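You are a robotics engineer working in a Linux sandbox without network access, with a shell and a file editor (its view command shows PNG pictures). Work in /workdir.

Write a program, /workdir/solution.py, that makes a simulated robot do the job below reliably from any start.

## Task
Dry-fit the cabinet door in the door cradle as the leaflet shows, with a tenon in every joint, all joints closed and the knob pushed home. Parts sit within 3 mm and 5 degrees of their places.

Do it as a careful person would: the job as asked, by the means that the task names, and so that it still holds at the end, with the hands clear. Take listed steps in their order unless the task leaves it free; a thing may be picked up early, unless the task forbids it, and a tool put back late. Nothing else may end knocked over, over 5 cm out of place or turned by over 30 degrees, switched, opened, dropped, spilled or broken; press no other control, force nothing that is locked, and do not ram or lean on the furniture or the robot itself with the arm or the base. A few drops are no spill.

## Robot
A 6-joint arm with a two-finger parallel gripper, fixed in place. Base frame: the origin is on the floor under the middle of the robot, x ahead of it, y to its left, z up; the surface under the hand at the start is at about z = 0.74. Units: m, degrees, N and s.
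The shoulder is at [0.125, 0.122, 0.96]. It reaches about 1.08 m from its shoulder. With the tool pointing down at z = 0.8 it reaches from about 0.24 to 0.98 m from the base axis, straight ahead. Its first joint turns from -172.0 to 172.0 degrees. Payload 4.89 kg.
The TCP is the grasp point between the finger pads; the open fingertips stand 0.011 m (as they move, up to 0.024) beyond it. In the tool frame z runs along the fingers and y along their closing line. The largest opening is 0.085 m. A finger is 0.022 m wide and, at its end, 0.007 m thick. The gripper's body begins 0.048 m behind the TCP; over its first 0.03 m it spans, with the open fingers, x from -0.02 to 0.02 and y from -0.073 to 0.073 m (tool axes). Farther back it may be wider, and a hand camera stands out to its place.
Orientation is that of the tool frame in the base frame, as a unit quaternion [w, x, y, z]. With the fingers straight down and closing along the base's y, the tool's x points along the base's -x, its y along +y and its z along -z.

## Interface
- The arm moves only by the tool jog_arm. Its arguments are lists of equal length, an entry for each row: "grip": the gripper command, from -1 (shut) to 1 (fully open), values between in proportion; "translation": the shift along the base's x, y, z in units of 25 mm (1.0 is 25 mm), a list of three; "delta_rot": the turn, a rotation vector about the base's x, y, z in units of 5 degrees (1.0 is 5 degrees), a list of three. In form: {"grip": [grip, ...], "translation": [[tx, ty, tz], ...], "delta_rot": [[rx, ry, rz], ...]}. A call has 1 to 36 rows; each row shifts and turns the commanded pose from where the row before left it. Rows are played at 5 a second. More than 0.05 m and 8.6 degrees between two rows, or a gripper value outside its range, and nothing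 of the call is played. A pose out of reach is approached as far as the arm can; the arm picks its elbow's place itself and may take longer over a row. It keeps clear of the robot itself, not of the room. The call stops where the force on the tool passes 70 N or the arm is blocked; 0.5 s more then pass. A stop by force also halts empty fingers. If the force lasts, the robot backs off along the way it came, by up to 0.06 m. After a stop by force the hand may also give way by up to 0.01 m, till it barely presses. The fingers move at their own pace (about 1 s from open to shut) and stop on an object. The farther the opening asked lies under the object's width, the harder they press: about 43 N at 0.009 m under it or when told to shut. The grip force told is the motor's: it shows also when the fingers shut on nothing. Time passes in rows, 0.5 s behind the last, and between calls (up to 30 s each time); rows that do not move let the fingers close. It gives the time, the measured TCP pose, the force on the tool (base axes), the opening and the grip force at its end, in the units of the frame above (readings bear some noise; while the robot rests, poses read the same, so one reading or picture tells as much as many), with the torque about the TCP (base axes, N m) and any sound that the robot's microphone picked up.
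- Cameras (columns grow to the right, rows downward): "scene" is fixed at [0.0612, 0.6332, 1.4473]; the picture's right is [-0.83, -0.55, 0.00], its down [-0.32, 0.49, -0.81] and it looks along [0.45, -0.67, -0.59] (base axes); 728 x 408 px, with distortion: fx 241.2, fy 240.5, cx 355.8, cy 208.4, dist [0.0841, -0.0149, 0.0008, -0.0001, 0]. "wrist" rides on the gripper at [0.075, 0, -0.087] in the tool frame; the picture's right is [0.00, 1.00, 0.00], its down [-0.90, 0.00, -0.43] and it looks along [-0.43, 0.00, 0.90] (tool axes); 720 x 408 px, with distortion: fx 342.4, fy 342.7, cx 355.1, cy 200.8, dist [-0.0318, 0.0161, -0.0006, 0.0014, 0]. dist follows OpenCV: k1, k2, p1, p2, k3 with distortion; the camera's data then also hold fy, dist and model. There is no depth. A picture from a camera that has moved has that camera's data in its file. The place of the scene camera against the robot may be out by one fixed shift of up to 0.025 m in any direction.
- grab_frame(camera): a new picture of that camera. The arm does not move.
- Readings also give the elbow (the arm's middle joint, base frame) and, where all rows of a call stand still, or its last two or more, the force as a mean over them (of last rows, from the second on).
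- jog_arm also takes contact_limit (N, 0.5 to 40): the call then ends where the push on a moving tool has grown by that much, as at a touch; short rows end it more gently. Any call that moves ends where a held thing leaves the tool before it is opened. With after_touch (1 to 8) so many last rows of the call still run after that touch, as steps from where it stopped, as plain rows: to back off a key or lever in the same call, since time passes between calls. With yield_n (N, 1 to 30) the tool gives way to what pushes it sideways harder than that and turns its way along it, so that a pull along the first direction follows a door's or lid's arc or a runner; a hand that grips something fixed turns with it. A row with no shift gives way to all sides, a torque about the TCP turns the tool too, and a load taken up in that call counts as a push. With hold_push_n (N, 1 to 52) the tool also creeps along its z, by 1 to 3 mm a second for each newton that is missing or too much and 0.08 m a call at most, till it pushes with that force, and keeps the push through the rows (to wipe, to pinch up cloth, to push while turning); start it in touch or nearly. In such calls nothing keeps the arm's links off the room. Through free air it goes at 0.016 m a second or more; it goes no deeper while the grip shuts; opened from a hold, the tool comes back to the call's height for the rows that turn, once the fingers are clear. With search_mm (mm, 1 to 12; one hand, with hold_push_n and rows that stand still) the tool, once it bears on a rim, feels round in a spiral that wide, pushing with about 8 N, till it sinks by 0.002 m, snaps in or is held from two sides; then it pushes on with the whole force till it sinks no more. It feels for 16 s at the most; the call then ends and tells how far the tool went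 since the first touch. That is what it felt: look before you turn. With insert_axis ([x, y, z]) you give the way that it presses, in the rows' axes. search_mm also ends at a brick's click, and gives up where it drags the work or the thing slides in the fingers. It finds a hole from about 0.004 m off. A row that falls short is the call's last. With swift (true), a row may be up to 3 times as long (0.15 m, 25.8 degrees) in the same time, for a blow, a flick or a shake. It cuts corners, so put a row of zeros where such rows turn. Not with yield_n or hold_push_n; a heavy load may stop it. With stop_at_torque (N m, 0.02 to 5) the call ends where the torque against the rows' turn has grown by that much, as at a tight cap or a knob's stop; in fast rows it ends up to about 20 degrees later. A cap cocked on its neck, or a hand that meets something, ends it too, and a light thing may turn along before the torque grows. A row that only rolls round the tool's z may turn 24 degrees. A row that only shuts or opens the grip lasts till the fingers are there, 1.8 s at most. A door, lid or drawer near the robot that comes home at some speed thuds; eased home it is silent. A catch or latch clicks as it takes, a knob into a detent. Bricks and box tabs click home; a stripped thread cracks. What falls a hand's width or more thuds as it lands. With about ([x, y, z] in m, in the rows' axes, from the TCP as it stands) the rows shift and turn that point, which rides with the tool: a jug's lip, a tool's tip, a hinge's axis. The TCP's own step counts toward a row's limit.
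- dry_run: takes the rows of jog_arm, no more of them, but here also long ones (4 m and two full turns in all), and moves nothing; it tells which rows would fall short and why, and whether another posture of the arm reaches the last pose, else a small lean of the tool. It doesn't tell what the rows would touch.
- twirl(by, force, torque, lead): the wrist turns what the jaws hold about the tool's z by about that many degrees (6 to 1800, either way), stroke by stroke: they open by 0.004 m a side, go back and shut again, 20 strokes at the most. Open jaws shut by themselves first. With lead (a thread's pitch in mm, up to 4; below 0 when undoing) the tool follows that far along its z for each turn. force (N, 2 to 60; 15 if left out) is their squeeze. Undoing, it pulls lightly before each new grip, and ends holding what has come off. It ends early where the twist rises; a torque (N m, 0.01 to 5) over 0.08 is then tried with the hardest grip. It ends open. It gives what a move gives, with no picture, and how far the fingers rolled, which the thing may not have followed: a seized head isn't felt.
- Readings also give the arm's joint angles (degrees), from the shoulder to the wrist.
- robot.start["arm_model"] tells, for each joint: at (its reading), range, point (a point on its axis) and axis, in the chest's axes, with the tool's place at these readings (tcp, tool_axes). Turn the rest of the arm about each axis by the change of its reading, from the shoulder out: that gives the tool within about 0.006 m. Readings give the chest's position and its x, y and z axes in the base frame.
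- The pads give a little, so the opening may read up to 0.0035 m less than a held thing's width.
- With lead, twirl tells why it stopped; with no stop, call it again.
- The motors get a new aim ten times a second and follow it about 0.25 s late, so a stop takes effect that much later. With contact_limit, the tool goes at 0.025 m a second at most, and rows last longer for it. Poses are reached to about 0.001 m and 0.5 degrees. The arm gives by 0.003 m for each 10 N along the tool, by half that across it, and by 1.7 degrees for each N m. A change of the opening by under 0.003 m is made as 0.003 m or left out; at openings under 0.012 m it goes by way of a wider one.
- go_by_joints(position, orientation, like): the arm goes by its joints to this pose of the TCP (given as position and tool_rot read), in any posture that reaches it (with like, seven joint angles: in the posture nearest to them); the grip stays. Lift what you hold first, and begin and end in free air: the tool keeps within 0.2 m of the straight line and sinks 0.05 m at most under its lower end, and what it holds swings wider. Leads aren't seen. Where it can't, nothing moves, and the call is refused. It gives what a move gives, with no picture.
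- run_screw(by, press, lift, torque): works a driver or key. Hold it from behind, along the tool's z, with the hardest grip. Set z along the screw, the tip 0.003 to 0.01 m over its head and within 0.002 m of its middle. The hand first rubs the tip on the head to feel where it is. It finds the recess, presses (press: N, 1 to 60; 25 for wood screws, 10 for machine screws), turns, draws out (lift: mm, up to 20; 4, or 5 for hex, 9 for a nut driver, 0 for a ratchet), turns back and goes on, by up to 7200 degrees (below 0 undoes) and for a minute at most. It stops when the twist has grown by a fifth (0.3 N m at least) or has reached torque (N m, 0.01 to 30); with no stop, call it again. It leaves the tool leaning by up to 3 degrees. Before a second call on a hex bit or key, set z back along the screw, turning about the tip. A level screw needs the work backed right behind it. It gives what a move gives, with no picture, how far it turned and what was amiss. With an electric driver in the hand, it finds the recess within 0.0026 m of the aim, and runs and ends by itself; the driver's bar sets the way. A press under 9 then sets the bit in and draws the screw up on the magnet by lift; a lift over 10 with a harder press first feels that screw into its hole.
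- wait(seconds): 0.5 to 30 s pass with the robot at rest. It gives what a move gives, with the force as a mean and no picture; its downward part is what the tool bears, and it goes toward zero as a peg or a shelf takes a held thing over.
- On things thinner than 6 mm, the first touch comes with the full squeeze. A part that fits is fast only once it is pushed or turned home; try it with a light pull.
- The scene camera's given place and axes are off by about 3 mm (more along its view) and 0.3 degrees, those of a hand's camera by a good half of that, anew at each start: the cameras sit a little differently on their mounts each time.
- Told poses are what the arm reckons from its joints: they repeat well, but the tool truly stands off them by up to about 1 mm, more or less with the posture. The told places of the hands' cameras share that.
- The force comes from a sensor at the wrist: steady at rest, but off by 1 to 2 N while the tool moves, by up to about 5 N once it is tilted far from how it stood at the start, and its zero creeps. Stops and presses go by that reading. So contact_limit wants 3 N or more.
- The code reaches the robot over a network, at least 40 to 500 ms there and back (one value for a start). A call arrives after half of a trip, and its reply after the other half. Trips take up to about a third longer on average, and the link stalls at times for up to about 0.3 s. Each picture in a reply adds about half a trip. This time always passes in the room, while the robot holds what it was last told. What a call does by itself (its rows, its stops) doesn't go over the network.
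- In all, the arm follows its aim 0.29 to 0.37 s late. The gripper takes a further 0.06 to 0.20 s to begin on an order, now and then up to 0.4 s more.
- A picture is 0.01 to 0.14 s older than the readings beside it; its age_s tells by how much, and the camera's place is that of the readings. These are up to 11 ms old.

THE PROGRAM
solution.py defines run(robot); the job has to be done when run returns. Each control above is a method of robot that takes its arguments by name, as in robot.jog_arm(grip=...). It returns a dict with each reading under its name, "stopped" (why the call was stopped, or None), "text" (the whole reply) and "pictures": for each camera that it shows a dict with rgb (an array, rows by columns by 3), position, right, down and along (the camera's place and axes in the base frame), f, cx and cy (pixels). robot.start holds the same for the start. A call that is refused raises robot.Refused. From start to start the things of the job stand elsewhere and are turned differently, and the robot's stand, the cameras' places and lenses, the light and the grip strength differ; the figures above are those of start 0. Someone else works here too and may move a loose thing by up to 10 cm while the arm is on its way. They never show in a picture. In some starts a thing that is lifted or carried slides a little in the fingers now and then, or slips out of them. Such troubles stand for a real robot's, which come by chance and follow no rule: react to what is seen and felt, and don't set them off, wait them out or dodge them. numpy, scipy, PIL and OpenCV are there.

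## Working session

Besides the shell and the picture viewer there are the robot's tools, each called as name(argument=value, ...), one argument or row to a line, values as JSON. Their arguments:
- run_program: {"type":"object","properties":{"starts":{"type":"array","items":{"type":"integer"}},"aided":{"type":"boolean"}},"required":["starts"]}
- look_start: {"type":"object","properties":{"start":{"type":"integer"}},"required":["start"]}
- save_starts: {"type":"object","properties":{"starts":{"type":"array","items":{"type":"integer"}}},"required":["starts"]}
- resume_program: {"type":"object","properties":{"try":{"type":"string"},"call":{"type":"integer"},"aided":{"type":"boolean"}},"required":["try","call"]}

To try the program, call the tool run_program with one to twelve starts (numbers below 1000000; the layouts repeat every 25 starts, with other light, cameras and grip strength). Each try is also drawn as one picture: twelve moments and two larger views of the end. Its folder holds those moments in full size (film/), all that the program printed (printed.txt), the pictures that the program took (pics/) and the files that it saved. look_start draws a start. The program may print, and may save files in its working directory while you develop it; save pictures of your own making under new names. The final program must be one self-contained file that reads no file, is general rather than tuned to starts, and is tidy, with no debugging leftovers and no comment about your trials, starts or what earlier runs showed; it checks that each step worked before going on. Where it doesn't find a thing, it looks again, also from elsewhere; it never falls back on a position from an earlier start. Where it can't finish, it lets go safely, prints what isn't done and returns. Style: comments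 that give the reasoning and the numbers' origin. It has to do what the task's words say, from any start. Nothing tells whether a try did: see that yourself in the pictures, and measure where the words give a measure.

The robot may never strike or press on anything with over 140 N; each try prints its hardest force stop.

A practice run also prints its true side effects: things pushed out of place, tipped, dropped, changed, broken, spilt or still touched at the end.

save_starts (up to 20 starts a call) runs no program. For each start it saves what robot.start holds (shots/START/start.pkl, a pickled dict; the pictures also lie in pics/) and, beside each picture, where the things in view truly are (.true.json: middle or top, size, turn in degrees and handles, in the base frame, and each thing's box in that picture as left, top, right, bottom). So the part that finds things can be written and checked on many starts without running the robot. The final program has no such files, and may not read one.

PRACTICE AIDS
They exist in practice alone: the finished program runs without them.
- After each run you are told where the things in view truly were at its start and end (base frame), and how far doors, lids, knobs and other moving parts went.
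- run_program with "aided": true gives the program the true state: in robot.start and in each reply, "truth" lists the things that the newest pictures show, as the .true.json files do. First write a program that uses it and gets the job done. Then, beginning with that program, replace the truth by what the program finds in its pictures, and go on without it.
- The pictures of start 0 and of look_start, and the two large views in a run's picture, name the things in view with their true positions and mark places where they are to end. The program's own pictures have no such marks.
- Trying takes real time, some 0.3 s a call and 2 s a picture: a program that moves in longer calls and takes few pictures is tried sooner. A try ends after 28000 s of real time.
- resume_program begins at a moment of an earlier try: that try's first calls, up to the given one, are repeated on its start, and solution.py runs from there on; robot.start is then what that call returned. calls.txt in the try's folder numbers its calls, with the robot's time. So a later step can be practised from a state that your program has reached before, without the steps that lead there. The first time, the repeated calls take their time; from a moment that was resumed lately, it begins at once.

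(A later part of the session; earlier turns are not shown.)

```bash
cd /workdir && cat src/c_vision.py src/d_search.py
```

```text
# ---------------------------------------------------------------------------------------------
# Seeing: fitting a shape's edges to the wrist camera's pictures
# ---------------------------------------------------------------------------------------------

class Lens:
    """The wrist camera's optics, and its mount, which differs a little from the told one."""

    def __init__(self, picture):
        self.focal = np.array([picture["f"], picture["fy"]])
        self.centre = np.array([picture["cx"], picture["cy"]])
        self.distortion = picture["dist"]
        self.size = np.array(picture["rgb"].shape[1::-1])
        self.mount = CAMERA

    def project(self, points):
        """Pixels of points in the camera's frame; those far out of view land far outside."""
        x, y = np.clip(points[:, :2] / np.maximum(points[:, 2:], 1e-3), -2, 2).T
        k1, k2, p1, p2, k3 = self.distortion
        r2 = x * x + y * y
        radial = 1 + r2 * (k1 + r2 * (k2 + r2 * k3))
        return self.centre + self.focal * np.c_[
            x * radial + 2 * p1 * x * y + p2 * (r2 + 2 * x * x),
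            y * radial + 2 * p2 * x * y + p1 * (r2 + 2 * y * y)]

    def shows(self, pixels, border=4):
        return ((pixels > border) & (pixels < self.size - 1 - border)).all(1)


def outline(thing, project):
    """Samples (point, direction) along the silhouette of a thing's rounded bodies."""
    clouds = [apply(thing.pose, body) for body in thing.shape.bodies]
    pixels = [project(cloud).astype(np.float32) for cloud in clouds]
    hulls = [cv2.convexHull(p, returnPoints=False)[:, 0] for p in pixels]
    result = []
    for k, (cloud, hull) in enumerate(zip(clouds, hulls)):
        ring = np.r_[hull, hull[0]]
        run = np.r_[0, np.cumsum(norm(np.diff(pixels[k][ring], axis=0), axis=1))]
        marks = np.arange(1, run[-1] - 1, max(2.5, run[-1] / 70))
        before, points, after = (
            np.array([np.interp(marks + d, run, c) for c in cloud[ring].T]).T for d in (-1, 0, 1))
        others = [p[h] for i, (p, h) in enumerate(zip(pixels, hulls)) if i != k]
        free = [all(cv2.pointPolygonTest(other, tuple(pixel), True) < -1 for other in others)
                for pixel in project(points)]
        result.append(np.c_[points, unit(after - before)][np.array(free, bool)])
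    return result


class View:
    """One picture of the wrist camera, with the tool's pose and the fingers that are in it."""

    def __init__(self, lens, picture, position, opening):
        self.lens = lens
        # The camera's axes are told with more digits than the tool's own orientation.
        axes = np.array([picture["right"], picture["down"], picture["along"]]).T
        self.tool = shift(*position)
        self.tool[:3, :3] = Rotation.from_matrix(axes).as_matrix() @ CAMERA[:3, :3].T
        self.fingers = self.tool @ grown(finger_boxes(opening), 1.0)
        self.held, self.held_boxes = None, boxes_of([])
        self.image = cv2.GaussianBlur(picture["rgb"].astype(np.float32), (0, 0), 0.7)
        # An edge is as sure as it stands out from the grain, which the median slope measures.
        self.grain = max(1.0, np.median(norm(self.image[:, 1:] - self.image[:, :-1], axis=2)))

    @property
    def camera(self):
        return self.tool @ self.lens.mount

    def project(self, points):
        return self.lens.project(apply(inv(self.camera), points))

    def sample(self, pixels):
        pixels = pixels.astype(np.float32)
        return cv2.remap(self.image, pixels[..., 0], pixels[..., 1], cv2.INTER_CUBIC,
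                         borderMode=cv2.BORDER_REPLICATE)

    def unmasked(self):
        """1 where the picture shows the room, 0 where it shows the fingers."""
        mask = np.ones(self.image.shape[:2], np.uint8)
        for finger in self.fingers:
            cv2.fillConvexPoly(mask, cv2.convexHull(self.project(corners(finger)).astype(np.int32)), 0)
        return cv2.erode(mask, np.ones((9, 9)), borderValue=0)

    def sees(self, points, obstacles):
        blockers = np.concatenate([self.fingers, obstacles])
        return self.lens.shows(self.project(points)) & ~hidden(points, self.camera[:3, 3], blockers)

    def edges(self, thing, things):
        """The samples (point, direction) of a thing's edges that this picture can show."""
        edges = moved_edges(thing.pose, thing.shape.edges)
        to_eye = unit(self.camera[:3, 3] - edges[:, :3])
        facing = np.maximum((edges[:, 6:9] * to_eye).sum(1), (edges[:, 9:] * to_eye).sum(1))
        edges = np.vstack([edges[facing > 0.12, :6], *outline(thing, self.project)])
        # Shrunk a little, the boxes do not hide the edges that lie in their own faces.
        solids = boxes_of(things, [thing, self.held])
        solids = grown(np.concatenate([solids, boxes_of([] if thing.shape.bodies else [thing])]), -0.3)
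        if thing is not self.held:
            solids = np.concatenate([solids, self.held_boxes])
        return edges[self.sees(edges[:, :3], solids)]


class Tracks:
    """For each edge sample in a view: the picture's slope along a short track across the edge,
    and how far along that track (px) a step of the thing or of the camera's mount moves it."""

    STEP = 0.5

    def __init__(self, view, thing, things, reach):
        edges = view.edges(thing, things)
        self.count = len(edges)
        if self.count == 0:
            return
        into = inv(view.camera)
        self.points, local = edges[:, :3], apply(into, edges[:, :3])
        self.pixels = view.lens.project(local)
        along = unit(view.project(self.points + 0.1 * edges[:, 3:]) - self.pixels)
        self.across = along[:, ::-1] * (-1, 1)
        pull = np.c_[self.across, -(self.across * local[:, :2]).sum(1) / local[:, 2]]
        pull *= view.lens.focal[0] / local[:, 2:]
        force = pull @ into[:3, :3]
        self.by_thing = np.c_[force, np.radians(np.cross(self.points - thing.place, force))]
        self.by_mount = -np.c_[pull, np.radians(np.cross(local, pull))]

        spots = np.arange(-reach - 1, reach + 1.1, self.STEP)
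        tracks = self.pixels[:, None] + spots[:, None] * self.across[:, None]
        colours = np.mean([view.sample(tracks + d * along[:, None]) for d in (-1, 0, 1)], axis=0)
        self.spots = spots[1:-1]
        self.slope = norm(colours[:, 2:] - colours[:, :-2], axis=2) / view.grain
        self.ridges = np.zeros_like(self.slope)
        middle = self.slope[:, 1:-1]
        self.ridges[:, 1:-1] = middle * (middle >= self.slope[:, 2:]) * (middle > self.slope[:, :-2])

    def nearest(self, reach):
        """Where the likeliest edge lies on each track (px), and how sure it is (0 to 1)."""
        sure = sureness(self.ridges)
        best = (sure * np.exp(-0.5 * (self.spots / (0.6 * reach)) ** 2)).argmax(1)
        best, rows = np.clip(best, 1, len(self.spots) - 2), np.arange(self.count)
        a, b, c = (self.slope[rows, best + d] for d in (-1, 0, 1))
        offsets = self.spots[best] + self.STEP * (a - c) / (2 * np.minimum(a - 2 * b + c, -1e-6))
        return np.clip(offsets, -reach - 1, reach + 1), sure[rows, best]


def sureness(slope):
    """Half sure at three times the grain; beyond that a stronger edge counts little more."""
    return slope ** 2 / (slope ** 2 + 9)


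def tracks_of(thing, views, things, reach):
    return [t for t in (Tracks(view, thing, things, reach) for view in views) if t.count]


def support(thing, views, things):
    """For each edge sample in view: how well the picture bears it out (0 to 1), and the
    direction in which it pins the thing down."""
    rows = [np.empty((0, 4))]
    for tracks in tracks_of(thing, views, things, 2):
        offsets, sure = tracks.nearest(2)
        rows.append(np.c_[sure * np.exp(-0.5 * (offsets / 0.8) ** 2), unit(tracks.by_thing[:, :3])])
    rows = np.vstack(rows)
    return rows[:, 0], rows[:, 1:]


def agreement(thing, views, things):
    """The share of a thing's edges in view that the pictures bear out."""
    scores, _ = support(thing, views, things)
    return scores.sum() / max(len(scores), 12)


def weakest_agreement(thing, views, things):
    """The same for the level direction that is borne out least: a model that has slid along
    some long edge still agrees well on the whole, but not here."""
    scores, directions = support(thing, views, things)
    level = directions[:, :2]
    shares = np.linalg.solve(level.T @ level + np.eye(2), level.T @ (scores[:, None] * level))
    return np.linalg.eigvals(shares).real.min()


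def evidence(thing, views, things):
    """A sum for telling like shapes apart: edges that show add to it, missing ones take away."""
    return (support(thing, views, things)[0] - 0.35).sum()


def freedom(frame, shifts, turns, about=None):
    """How a pose is expected to stray: the columns are one standard deviation along and about
    each axis of `frame`.  The turns are about the point `about`, given from the pose's origin."""
    axes = frame[:3, :3]
    result = np.zeros((6, 6))
    result[:3, :3], result[3:, 3:] = axes * shifts, axes * turns
    if about is not None:
        result[:3, 3:] = np.cross(about, np.radians(result[3:, 3:].T)).T
    return result


def on_level(shifts, heading_spread, rise=0.0):
    """The spread of a thing that rests on a level top, whose height is known to `rise`."""
    return freedom(UPRIGHT, (shifts, shifts, rise), (0, 0, heading_spread))


def snap(thing, views, things, spread):
    """Move a thing to the best of many trial poses; this tells close parallel edges apart."""
    reach = 30
    all_tracks = tracks_of(thing, views, things, reach)
    if not all_tracks:
        return
    moves = np.vstack([t.by_thing for t in all_tracks]) @ spread
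    ridges = sureness(np.vstack([t.ridges for t in all_tracks])).astype(np.float32)
    spots, rows = all_tracks[0].spots, np.arange(len(moves))[:, None]
    random = np.random.default_rng(0)
    best = np.zeros((6, 1))
    for scatter, blur in ((1.2, 2.5), (0.4, 1.5), (0.15, 0.8)):
        bell = np.exp(-0.5 * ((spots[:, None] - spots) / blur) ** 2).astype(np.float32)
        support = np.max([np.roll(ridges, d, axis=1) * bell[0, abs(d)]
                          for d in range(-int(5 * blur), int(5 * blur) + 1)], axis=0)
        support[:, [0, -1]] = 0
        trials = np.c_[best, np.repeat(best, 1200 // best.shape[1], axis=1)]
        trials[:, best.shape[1]:] += scatter * random.normal(size=(6, 1200))
        columns = np.rint((moves @ trials - spots[0]) / Tracks.STEP).astype(int)
        scores = support[rows, np.clip(columns, 0, len(spots) - 1)].mean(0)
        best = trials[:, np.argsort(0.004 * (trials ** 2).sum(0) - scores)[:12]]
    thing.pose = nudged(thing.pose, spread @ best[:, 0])


def adjust(spreads, views, things, reaches, strayed=(), mount_spread=np.zeros((6, 6))):
    """Robust least squares for the poses of the things in `spreads` and for the camera's mount.
    `strayed` tells, in standard deviations, how far they have come from what was expected."""
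    lens, size = views[0].lens, 6 * len(spreads) + 6
    strayed = np.pad(strayed, (0, size - len(strayed)))
    for reach in reaches:
        moves, found = [], []
        for k, (thing, spread) in enumerate(spreads.items()):
            for tracks in tracks_of(thing, views, things, reach):
                moves.append(np.c_[np.pad(tracks.by_thing @ spread, ((0, 0), (6 * k, size - 12 - 6 * k))),
                                   tracks.by_mount @ mount_spread])
                found.append(tracks.nearest(reach))
        if not moves:
            return
        moves, (offsets, sure), step = np.vstack(moves), np.hstack(found), np.zeros(size)
        for _ in range(8):
            # Neighbouring samples share their errors, so each counts as good to only 0.7 px.
            weights = sure / (1 + ((offsets - moves @ step) / (reach / 4)) ** 2) / 0.7 ** 2
            step = np.linalg.solve(moves.T @ (weights[:, None] * moves) + np.eye(size),
                                   moves.T @ (weights * offsets) - strayed)
        strayed = strayed + step
        for (thing, spread), own in zip(spreads.items(), step.reshape(-1, 6)):
            thing.pose = nudged(thing.pose, spread @ own)
        lens.mount = lens.mount @ nudged(np.eye(4), mount_spread @ step[-6:])


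def fit(thing, views, things, spread, search=True):
    """Fit a thing's pose to the views; tell how well it then agrees with them."""
    start = thing.pose
    if search:
        snap(thing, views, things, spread)
    moved = np.r_[thing.place - start[:3, 3], rotation_between(start, thing.pose)]
    adjust({thing: spread}, views, things, (3, 2, 2), np.linalg.pinv(spread) @ moved)
    return agreement(thing, views, things)


def calibrate(targets, views, things):
    """Fit the camera's mount, which is told to about 2 mm and 0.2 degrees, along with things
    that stand on the table and show in many views."""
    adjust({target: on_level(2, 0.5) for target in targets}, views, things, (6, 4, 3, 2, 2),
           mount_spread=np.diag([2, 2, 2, 0.25, 0.25, 0.25]))


# ---------------------------------------------------------------------------------------------
# Finding: where on the bench a shape's top outline shows in several pictures at once
# ---------------------------------------------------------------------------------------------

CELL = 2.0
BENCH_X = np.arange(340.0, 1140.0, CELL)
BENCH_Y = np.arange(-740.0, 540.0, CELL)


def resting(shape, attitude, floor=TABLE):
    """The pose of a shape that rests in this attitude over the base frame's origin."""
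    return shift(z=floor - corners(attitude @ shape.boxes)[:, 2].min()) @ attitude


class Survey:
    """A set of views in which things are searched for."""

    def __init__(self, views):
        self.views = views
        self.spectra = {}

    def spectrum(self, height):
        """The views' edges laid onto the level plane at this height, as a Fourier transform.

        An edge is a complex number of twice its angle.  Edges that truly lie at this height fall
        on the same cell from every view and add up; all others smear out.
        """
        if height not in self.spectra:
            grid = np.stack(np.meshgrid(BENCH_X, BENCH_Y, [height], indexing="ij"), -1)[:, :, 0]
            total, count = np.zeros(grid.shape[:2], np.complex64), np.zeros(grid.shape[:2])
            for view in self.views:
                pixels = view.project(grid.reshape(-1, 3)).reshape(*grid.shape[:2], 2)
                plan = cv2.GaussianBlur(view.sample(pixels), (0, 0), 0.7)
                slope = np.gradient(plan, axis=0) + 1j * np.gradient(plan, axis=1)
                field = (slope ** 2).sum(2) / view.grain ** 2
                shown = cv2.remap(view.unmasked(), pixels.astype(np.float32), None, cv2.INTER_NEAREST)
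                total += shown * field / (abs(field) + 16)
                count += shown
            self.spectra[height] = fft.fft2((total / np.maximum(count, 1.5)).astype(np.complex64))
        return self.spectra[height]

    def candidates(self, shape, rest, number):
        """The poses, best first, at which the shape's level outline matches the laid-out edges."""
        edges = moved_edges(rest, shape.edges)[:, :6]
        if shape.bodies:
            edges = np.vstack(outline(Thing(shape, rest), lambda points: points[:, :2]))
        else:
            edges = edges[edges[:, 2] > edges[:, 2].max() - 0.1]
        spectrum = self.spectrum(round(edges[:, 2].mean()))
        points, normals = edges[:, :2] @ (1, 1j), edges[:, 3:5] @ (1j, -1)
        best = np.full(spectrum.shape, -1.0)
        headings = np.zeros(spectrum.shape)
        # From one heading to the next the outline's far end moves by two cells.  Only the stand
        # looks much different after half a turn.
        for angle in np.arange(0, np.pi * (1 + (shape is STAND)), 2 * CELL / abs(points).max()):
            cells = points * np.exp(1j * angle) / CELL
            pattern = np.zeros(spectrum.shape, np.complex64)
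            np.add.at(pattern, (np.rint(cells.real).astype(int), np.rint(cells.imag).astype(int)),
                      (normals * np.exp(1j * angle)) ** 2)
            match = fft.ifft2(spectrum * fft.fft2(pattern).conj()).real / len(points)
            headings[match > best] = np.degrees(angle)
            best = np.maximum(best, match)
        i, j = np.nonzero(best == cv2.dilate(best, np.ones((9, 9))))
        order = np.argsort(-best[i, j])[:number]
        return [(best[i, j], shift(BENCH_X[i], BENCH_Y[j]) @ turn(z=headings[i, j]) @ rest)
                for i, j in zip(i[order], j[order])]

    def leaflet(self):
        """The leaflet is found as the sheet that is white inside its edges and not outside."""
        u, v = np.meshgrid(np.linspace(-225, 225, 16), np.linspace(-163.5, 163.5, 12))
        inside = ((abs(u) < 210) & (abs(v) < 148.5)).ravel()
        marks = apply(SHEET, np.c_[u.ravel(), v.ravel(), 0 * u.ravel()])
        # In its least channel paper is the brightest thing in view; table and oak stay under 80 %.
        least = [view.image.min(2) * view.unmasked() for view in self.views]
        paper = np.percentile(least, 99.7)
        whites = [np.clip((image / paper - 0.74) / 0.12, 0, 1).astype(np.float32) for image in least]

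        def match(trials):
            flat = (marks[:, :2] @ (1, 1j)) * np.exp(1j * np.radians(trials[:, 2:]))
            points = np.stack([flat.real + trials[:, :1], flat.imag + trials[:, 1:2],
                               0 * flat.real + marks[:, 2] + TABLE], -1).reshape(-1, 3)
            white = 0
            for view, mask in zip(self.views, whites):
                pixels = view.project(points).astype(np.float32).reshape(len(trials), -1, 2)
                white = white + cv2.remap(mask, pixels, None, cv2.INTER_LINEAR)
            return white[:, inside].sum(1) - 3 * white[:, ~inside].sum(1)

        random = np.random.default_rng(0)
        trials = random.uniform((750, -450, -115), (1150, 300, -65), (1500, 3))
        for scatter in (25, 12, 6, 3):
            best = trials[np.argsort(-match(trials))[:10]]
            steps = random.normal(size=(400, 3)) * (scatter, scatter, scatter / 5)
            trials = np.vstack([best, np.repeat(best, 40, axis=0) + steps])
        x, y, angle = trials[match(trials).argmax()]
        return Thing(LEAFLET, shift(x, y, TABLE) @ turn(z=angle))
```

```bash
cd /workdir && cat src/e_arm.py src/f_hand.py
```

```text
# ---------------------------------------------------------------------------------------------
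# The arm: its reach, its paths and the calls that move it
# ---------------------------------------------------------------------------------------------

# From robot.start["arm_model"].
SHOULDER = np.array([60.0, 0.0, 960.0])
UPPER_ARM, FOREARM, WRIST_OFFSET, WRIST_LINK, WRIST_TO_TCP = 425.0, 392.0, 134.0, 100.0, 242.0
FULL_STRETCH = UPPER_ARM + FOREARM - 3
WIDEST = 85.0


class Posture:
    """How the arm stands for a pose of the tool, with the elbow up as it is at the start."""

    def __init__(self, tool):
        pointing = tool[:3, 2]
        self.wrist = tool[:3, 3] - WRIST_TO_TCP * pointing
        x, y, _ = self.wrist - SHOULDER
        swing = np.arctan2(y, x) - np.arcsin(WRIST_OFFSET / max(np.hypot(x, y), WRIST_OFFSET))
        self.across = np.array([-np.sin(swing), np.cos(swing), 0])
        self.link = unit(np.cross(pointing, self.across))
        self.forearm_end = self.wrist - WRIST_LINK * self.link - WRIST_OFFSET * self.across
        self.stretch = norm(self.forearm_end - SHOULDER)
        self.roll = np.degrees(np.arctan2(self.link @ tool[:3, 1], -self.link @ tool[:3, 0]))

        out = np.cross(self.across, Z)
        chord = unit(self.forearm_end - SHOULDER)
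        along = min(UPPER_ARM, (self.stretch + (UPPER_ARM ** 2 - FOREARM ** 2) / self.stretch) / 2)
        self.elbow = (SHOULDER + along * chord
                      + np.sqrt(UPPER_ARM ** 2 - along ** 2) * np.cross(chord, self.across))
        forearm = self.forearm_end - self.elbow
        bend = np.degrees(np.arctan2(forearm @ out, forearm[2]) % (2 * np.pi)
                          - np.arctan2(self.link @ out, self.link[2])) + 90
        # The joints' ranges with some room to spare; near the last limit two axes fall in line.
        self.possible = (250 < self.stretch < FULL_STRETCH and abs(self.roll) < 168
                         and 0 < bend % 360 < 245 and abs(pointing @ self.across) < 0.88)

    def boxes(self):
        """The forearm and the three wrist housings, all about 85 mm thick."""
        knuckle = self.forearm_end + WRIST_OFFSET * self.across
        pointing = np.cross(self.across, self.link)
        return np.array([rod(self.elbow, self.forearm_end, self.across, 50, 45, 40),
                         rod(self.forearm_end, knuckle, self.link, 42, 42, 55),
                         rod(knuckle, self.wrist, pointing, 48, 48, 50)])


def within_reach(tool):
    """The pose drawn in towards the base till the arm has 5 mm of its length to spare."""
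    while (excess := Posture(tool).stretch + 5 - FULL_STRETCH) > 0:
        inward = unit((SHOULDER - tool[:3, 3]) * (1, 1, 0))
        tool = shift(*inward * (excess + 0.5)) @ tool
    return tool


def sweep(start, goal):
    """Poses, a row apart, from start to goal; the last joint turns straight to its new angle,
    so it stays in its range even where that is the long way round."""
    rolls = Posture(start).roll, Posture(goal).roll
    angle = max(norm(rotation_between(start, goal)), abs(rolls[1] - rolls[0]))
    rows = int(max(norm(goal[:3, 3] - start[:3, 3]) / 32, angle / 5.5)) + 1
    poses = []
    for share in np.arange(1, rows) / rows:
        blend = start + share * (goal - start)
        pointing = unit(blend[:3, 2])
        side = unit(np.cross(pointing, (1, 0.5, 0.6)))
        pose = shift(*blend[:3, 3])
        pose[:3, :3] = np.c_[side, np.cross(pointing, side), pointing]
        pose = within_reach(pose)
        poses.append(pose @ turn(z=rolls[0] + share * (rolls[1] - rolls[0]) - Posture(pose).roll))
    return poses + [goal]


class Slipped(Failed):
    """The held part has left the fingers."""


class Arm:
    """The robot's controls, in mm and degrees."""

    def __init__(self, robot):
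        self.robot = robot
        self.reading = robot.start
        self.lens = Lens(robot.start["pictures"]["wrist"])
        self.asked = WIDEST  # the opening last asked for
        self.holding = None  # the opening at which the fingers stopped on a part

    @property
    def tool(self):
        w, x, y, z = self.reading["tool_rot"]
        pose = shift(*1000 * np.array(self.reading["position"]))
        pose[:3, :3] = Rotation.from_quat([x, y, z, w]).as_matrix()
        return pose

    @property
    def opening(self):
        return 1000 * self.reading["grip_width"]

    @property
    def force(self):
        """The force on the tool (N); after still rows it is their mean."""
        return np.array(self.reading.get("mean force", self.reading["wrist_force"]))

    def play(self, steps, **options):
        """Play rows of (shift, turn); tell whether all of them were played."""
        steps = np.array(steps, float)
        for rows in np.array_split(steps, len(steps) // 37 + 1):
            self.reading = self.robot.jog_arm(
                grip=[2 * self.asked / WIDEST - 1] * len(rows), translation=(rows[:, :3] / 25).tolist(),
                delta_rot=(rows[:, 3:] / 5).tolist(), **options)
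            if self.holding is not None and self.opening < self.holding - 3.5:
                self.holding = None
                raise Slipped("the part left the fingers")
            if self.reading["stopped"] or "out of reach" in self.reading["text"]:
                return False
        return True

    def follow(self, poses, **options):
        steps = [np.r_[b[:3, 3] - a[:3, 3], rotation_between(a, b)]
                 for a, b in zip([self.tool, *poses], poses)]
        return self.play(steps, **options)

    def move_by(self, offset, pace=20.0, rest=0, **options):
        """Shift the tool in rows of at most `pace` mm, then stand still for `rest` rows."""
        rows = int(norm(offset) / pace) + 1
        return self.play([np.r_[offset, 0, 0, 0] / rows] * rows + [np.zeros(6)] * rest, **options)

    def grip(self, opening):
        """Open or shut the fingers, and wait till they stand."""
        if opening > 0:
            self.holding = None
        self.asked = opening
        for _ in range(4):
            before = self.opening
            self.play([np.zeros(6)])
            if abs(self.opening - opening) < 2 or abs(self.opening - before) < 0.3:
                break

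    def look(self):
        self.play([np.zeros(6)])  # the arm comes to rest, and the reading is as new as the picture
        picture = self.robot.grab_frame(camera="wrist")["pictures"]["wrist"]
        return View(self.lens, picture, self.tool[:3, 3], self.opening)


# ---------------------------------------------------------------------------------------------
# Handling: getting about without touching, and taking, carrying and letting go of parts
# ---------------------------------------------------------------------------------------------

TABLE_TOP = box(300, 1400, -900, 900, TABLE - 40, TABLE)
OVER_LOOSE_PARTS = TABLE + 155  # a panel in the stand, the tallest of them, ends 132 mm up
ROOMY = 25.0                    # the gap kept on the way, where there is that much room
SEEN = 0.42                     # a thing that is there agrees by 0.55 to 0.9, others by under 0.35


class Grasp:
    """A way to hold a part: the tool's pose in the part's frame, and the width between the pads."""

    def __init__(self, tool, width, bite, cost):
        self.tool, self.width, self.bite, self.cost = tool, width, bite, cost
        self.opening = min(WIDEST, width + 20)  # with which the fingers come and go


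def grasps(part):
    """The ways to take a part from above as it now rests, the plainest first.

    The pads must lie flat on two faces, so the tool may only lean about their closing line.
    `bite` is how far down from the top they reach.
    """
    if part.shape is KNOB:
        # By the rim of its head, leaning to the camera's side so that the peg stays in view.
        return [Grasp(turned @ shift(z=12.8) @ turn(y=pitch) @ DOWN @ shift(z=8 - fingertip(27.6)),
                      27.6, 17, cost)
                for cost, pitch in enumerate((-30, -40, -20, -50, -60)) for turned in KNOB.symmetries]
    options = []
    up = np.rint(unit(np.eye(3)[abs(part.pose[2, :3]).argmax()] * part.pose[2, :3]))
    for closing in (X, -X, Y, -Y, Z, -Z):
        if closing @ up:
            continue
        frame = np.eye(4)
        frame[:3, :3] = np.c_[np.cross(closing, up), closing, up]
        length, width, height = 2 * abs(frame[:3, :3].T @ part.shape.half)
        if width > WIDEST - 12:
            continue
        bites = {PLAIN_STILE: (24, 14), BORED_STILE: (24, 14), TENON: (15,)}.get(part.shape, (32, 18))
        offsets = (0, -35, 35, -70, 70) if length > 200 else (0,)
        for bite, offset, pitch in itertools.product(bites, offsets, range(-50, 51, 10)):
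            cost = ((pitch / 25) ** 2 + abs(offset) / 25 + 0.6 * (bite != bites[0])
                    + 3 * (closing[1] == 0))
            tool = (frame @ shift(offset, 0, (height - bite) / 2) @ turn(y=pitch) @ DOWN
                    @ shift(z=bite / 2 - fingertip(width)))
            options.append(Grasp(tool, width, bite, cost))
    return sorted(options, key=lambda grasp: grasp.cost)


class Hand:
    """The arm among the things: it knows where they are and what it holds."""

    def __init__(self, robot):
        self.arm = Arm(robot)
        self.things = []
        self.room = np.array([TABLE_TOP])  # and the wall, once the leaflet shows where that is
        self.held = None
        self.grasp = None
        self.in_tool = None  # the held part's pose in the tool frame

    # ----- Getting about

    def obstacles(self, without=()):
        return np.concatenate([self.room, boxes_of(self.things, [self.held, *without])])

    def load(self):
        """The boxes that move with the tool."""
        boxes = hand_boxes(max(self.arm.opening, self.arm.asked))
        return np.concatenate([boxes, self.in_tool @ self.held.shape.boxes]) if self.held else boxes

    @staticmethod
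    def gap(tools, load, obstacles):
        """The least gap over these poses of the tool; -inf if the arm cannot take one of them."""
        postures = [Posture(tool) for tool in tools]
        if not all(posture.possible for posture in postures):
            return -np.inf
        boxes = [tool @ load for tool in tools] + [posture.boxes() for posture in postures]
        return clearance(np.concatenate(boxes), obstacles)

    def routes(self, start, goal, load):
        """Lists of corners from start to goal, the lowest first.  Long ways lead over the height
        of all loose parts, since one of them may have been moved since it was seen."""
        if norm(goal[:2, 3] - start[:2, 3]) < 130 and norm(rotation_between(start, goal)) < 25:
            yield [goal]
        hang = max(end[2, 3] - corners(end @ load)[:, 2].min() for end in (start, goal))
        for height in OVER_LOOSE_PARTS + hang + np.arange(0, 240, 30):
            over = [within_reach(shift(z=max(0, height - end[2, 3])) @ end) for end in (start, goal)]
            yield [*over, goal]
            inner = [shift(*unit((SHOULDER - end[:3, 3]) * (1, 1, 0)) * 90) @ end for end in over]
            yield [over[0], *inner, over[1], goal]

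    def travel(self, goal):
        """Go to a pose of the tool by the first route that is no tighter than its own two ends."""
        start, load, obstacles = self.arm.tool, self.load(), self.obstacles()
        at_start, at_goal = (max(0, self.gap([end], load, obstacles)) for end in (start, goal))
        best, best_lack = None, np.inf
        for route in self.routes(start, goal, load):
            legs = [sweep(a, b) for a, b in zip([start, *route], route)
                    if norm(a[:3, 3] - b[:3, 3]) + norm(rotation_between(a, b)) > 0.01]
            path = [start, *itertools.chain(*legs)]
            path = [between(a, b, share) for a, b in zip(path, path[1:]) for share in (0.5, 1)]
            lack = 0
            for tool in path:
                # Away from either end the gap must open up.
                wanted = min(ROOMY, *(gap - 1 + norm(tool[:3, 3] - end[:3, 3]) / 8
                                      for gap, end in ((at_start, start), (at_goal, goal))))
                gap = self.gap([tool], load, obstacles)
                lack = max(lack, np.inf if gap < min(wanted, 3) else wanted - gap)
                if lack >= best_lack:
                    break
            if lack < best_lack:
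                best, best_lack = legs, lack
            if best_lack == 0:
                break
        if best is None:
            raise Failed("there is no clear way for the arm")
        for leg in best:
            if not self.arm.follow(leg):
                raise Failed(f"the arm was stopped on its way ({self.arm.reading['stopped']})")

    def settle(self, goal, points, tolerance):
        """Correct the tool till these points (tool frame) are where the goal pose has them.

        The arm lands some 0.4 mm off, differently for every aim; so it takes part of the error
        at a time, and stops at the first landing that is good enough.
        """
        self.arm.follow([goal])
        for attempt in range(7):
            errors = apply(goal, points) - apply(self.arm.tool, points)
            if norm(errors * (1, 1, 0.5), axis=1).max() < tolerance * (1 + attempt / 6):
                break
            twist = rotation_between(self.arm.tool, goal)
            twist *= 0.7 * (norm(twist) > 0.12)  # less than that is the reading's rounding
            lever = apply(self.arm.tool, points).mean(0) - self.arm.tool[:3, 3]
            self.arm.play([np.r_[0.7 * errors.mean(0) - np.cross(np.radians(twist), lever), twist]])

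    # ----- Looking

    def look(self):
        view = self.arm.look()
        if self.held:
            self.held.pose = view.tool @ self.in_tool
            view.held, view.held_boxes = self.held, grown(self.held.boxes, 1)
        return view

    @staticmethod
    def viewpoint(spot, attitude, height, aside=0.0):
        """The tool, turned as `attitude`, with its camera `height` over a spot and as nearly above
        it as the upper, finger-free half of the picture allows."""
        lean = np.degrees(np.arctan2(attitude[2, 0], -attitude[2, 2]))
        angle = np.radians(np.clip(lean + 4, 7, 26))
        ray = attitude[:3, :3] @ (-np.sin(angle), 0, np.cos(angle))
        tool = attitude.copy()
        tool[:3, 3] = spot + ray * height / ray[2] + attitude[:3, :3] @ (aside * Y - CAMERA[:3, 3])
        return within_reach(tool)

    def look_at(self, spots, attitude, height, asides=(-35, 35)):
        """Views of each spot from two sides, each from as low as leaves the hand in free air."""
        views = []
        for spot in spots:
            asides = asides[::-1]
            for aside in asides:
                for rise in range(0, 180, 20):
                    tool = self.viewpoint(spot, attitude, height + rise, aside)
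                    if self.gap([tool], self.load(), self.obstacles()) > 14:
                        self.travel(tool)
                        views.append(self.look())
                        break
        if not views:
            raise Failed("there is no room to look")
        return views

    # ----- Taking and letting go

    def rate(self, grasp, pose, approach, obstacles):
        """The cost of holding a part at this pose, and of coming and going by `approach`."""
        tools = [pose @ grasp.tool, shift(*approach) @ pose @ grasp.tool]
        level = abs(tools[0][2, 1]) < 0.1 and tools[0][2, 2] < -0.3
        gap = self.gap(tools, hand_boxes(grasp.opening), obstacles) if level else -np.inf
        if gap < 1.5:
            return np.inf
        stretch = max(Posture(tool).stretch for tool in tools)
        return max(0, 12 - gap) / 2.5 + max(0, stretch - 790) / 12 + 20 * (stretch > FULL_STRETCH - 3)

    def plan(self, part, goals, approach, obstacles):
        """The cheapest (cost, grasp, goal pose) to take a part and to bring it to one of the goals."""
        best = (np.inf, None, None)
        for grasp in grasps(part):
            if grasp.cost >= best[0]:
                break
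            if clearance(grasp.tool @ hand_boxes(grasp.opening), part.shape.boxes) < 3:
                continue
            taking = grasp.cost + self.rate(grasp, part.pose, (grasp.bite + 6) * Z, obstacles)
            for goal in goals if taking < best[0] else []:
                swing = abs(Posture(goal @ grasp.tool).roll - Posture(part.pose @ grasp.tool).roll)
                cost = taking + self.rate(grasp, goal, approach, obstacles) + swing / 200
                if cost < best[0]:
                    best = cost, grasp, goal
        return best

    def take(self, part, grasp):
        """Look at the part once more from just above, take it and lift it."""
        arm = self.arm
        arm.grip(grasp.opening)
        tool, top = part.pose @ grasp.tool, Z * (corners(part.boxes)[:, 2].max() - part.place[2])
        if part.shape is BORED_STILE:  # its blank top tells nothing of where it is lengthwise
            views = self.look_at(apply(part.pose, (-140 * X, 140 * X)) + top, tool, 170, asides=(0,))
        else:
            views = self.look_at([part.place + top], tool, 150)
        fit(part, views, self.things, on_level(2, 1 if part.shape.half.max() > 100 else 2, 0.3))
        if agreement(part, views[-1:], self.things) < SEEN:
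            raise Lost(part)
        self.travel(within_reach(shift(z=grasp.bite + 16) @ part.pose @ grasp.tool))
        views.append(self.look())
        fit(part, views, self.things, on_level(0.4, 0.3, 0.3), search=False)
        if agreement(part, views[-1:], self.things) < SEEN - 0.1:
            raise Lost(part)

        tool = part.pose @ grasp.tool
        self.settle(shift(z=grasp.bite + 6) @ tool, [(0, 0, 20)], 0.6)
        if not arm.move_by(tool[:3, 3] - arm.tool[:3, 3], pace=4, contact_limit=6):
            arm.move_by(15 * Z)
            raise Lost(part)
        before = arm.tool
        arm.grip(0)
        if abs(arm.opening - grasp.width) > 2.5:
            arm.grip(grasp.opening)
            arm.move_by((grasp.bite + 8) * Z)
            raise Lost(part)
        arm.holding = arm.opening

        # The pads bring the part into their middle and square to them; they leave the rest as it was.
        error = inv(before) @ part.pose @ grasp.tool
        pitch = rotation_between(UPRIGHT, error)[1]
        self.in_tool = shift(error[0, 3], 0, error[2, 3]) @ turn(y=pitch) @ inv(grasp.tool)
        self.held, self.grasp = part, grasp
        arm.move_by(22 * Z, pace=8)

    def check_hold(self):
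        """Measure the part in the fingers, where it may have slid."""
        part, view = self.held, self.look()
        pose = part.pose
        pads = apply(view.tool, (0, 0, 12)) - part.place
        results = []
        for shifts, turns in (((0.5, 0.4, 0.4), (0.2, 0.25, 0.2)), ((2, 0.4, 3), (0.2, 2.5, 0.2))):
            part.pose = pose
            results.append((fit(part, [view], self.things, freedom(view.tool, shifts, turns, pads)), part.pose))
        part.pose = results[int(results[1][0] > results[0][0] + 0.15)][1]
        note("hold", results[0][0], results[1][0], (inv(view.tool) @ part.pose - self.in_tool)[:3, 3], rotation_between(self.in_tool, inv(view.tool) @ part.pose))
        self.in_tool = inv(view.tool) @ part.pose

    def let_go(self, away=Z):
        part, grasp = self.held, self.grasp
        part.pose = self.arm.tool @ self.in_tool
        self.held = None
        self.arm.grip(grasp.opening)
        self.arm.move_by((grasp.bite + 6) * away, pace=8)


class Lost(Failed):
    """A part is not where it was last seen."""

    def __init__(self, part):
        super().__init__(f"the {part.shape.name} is not where it was seen")
        self.part = part
```

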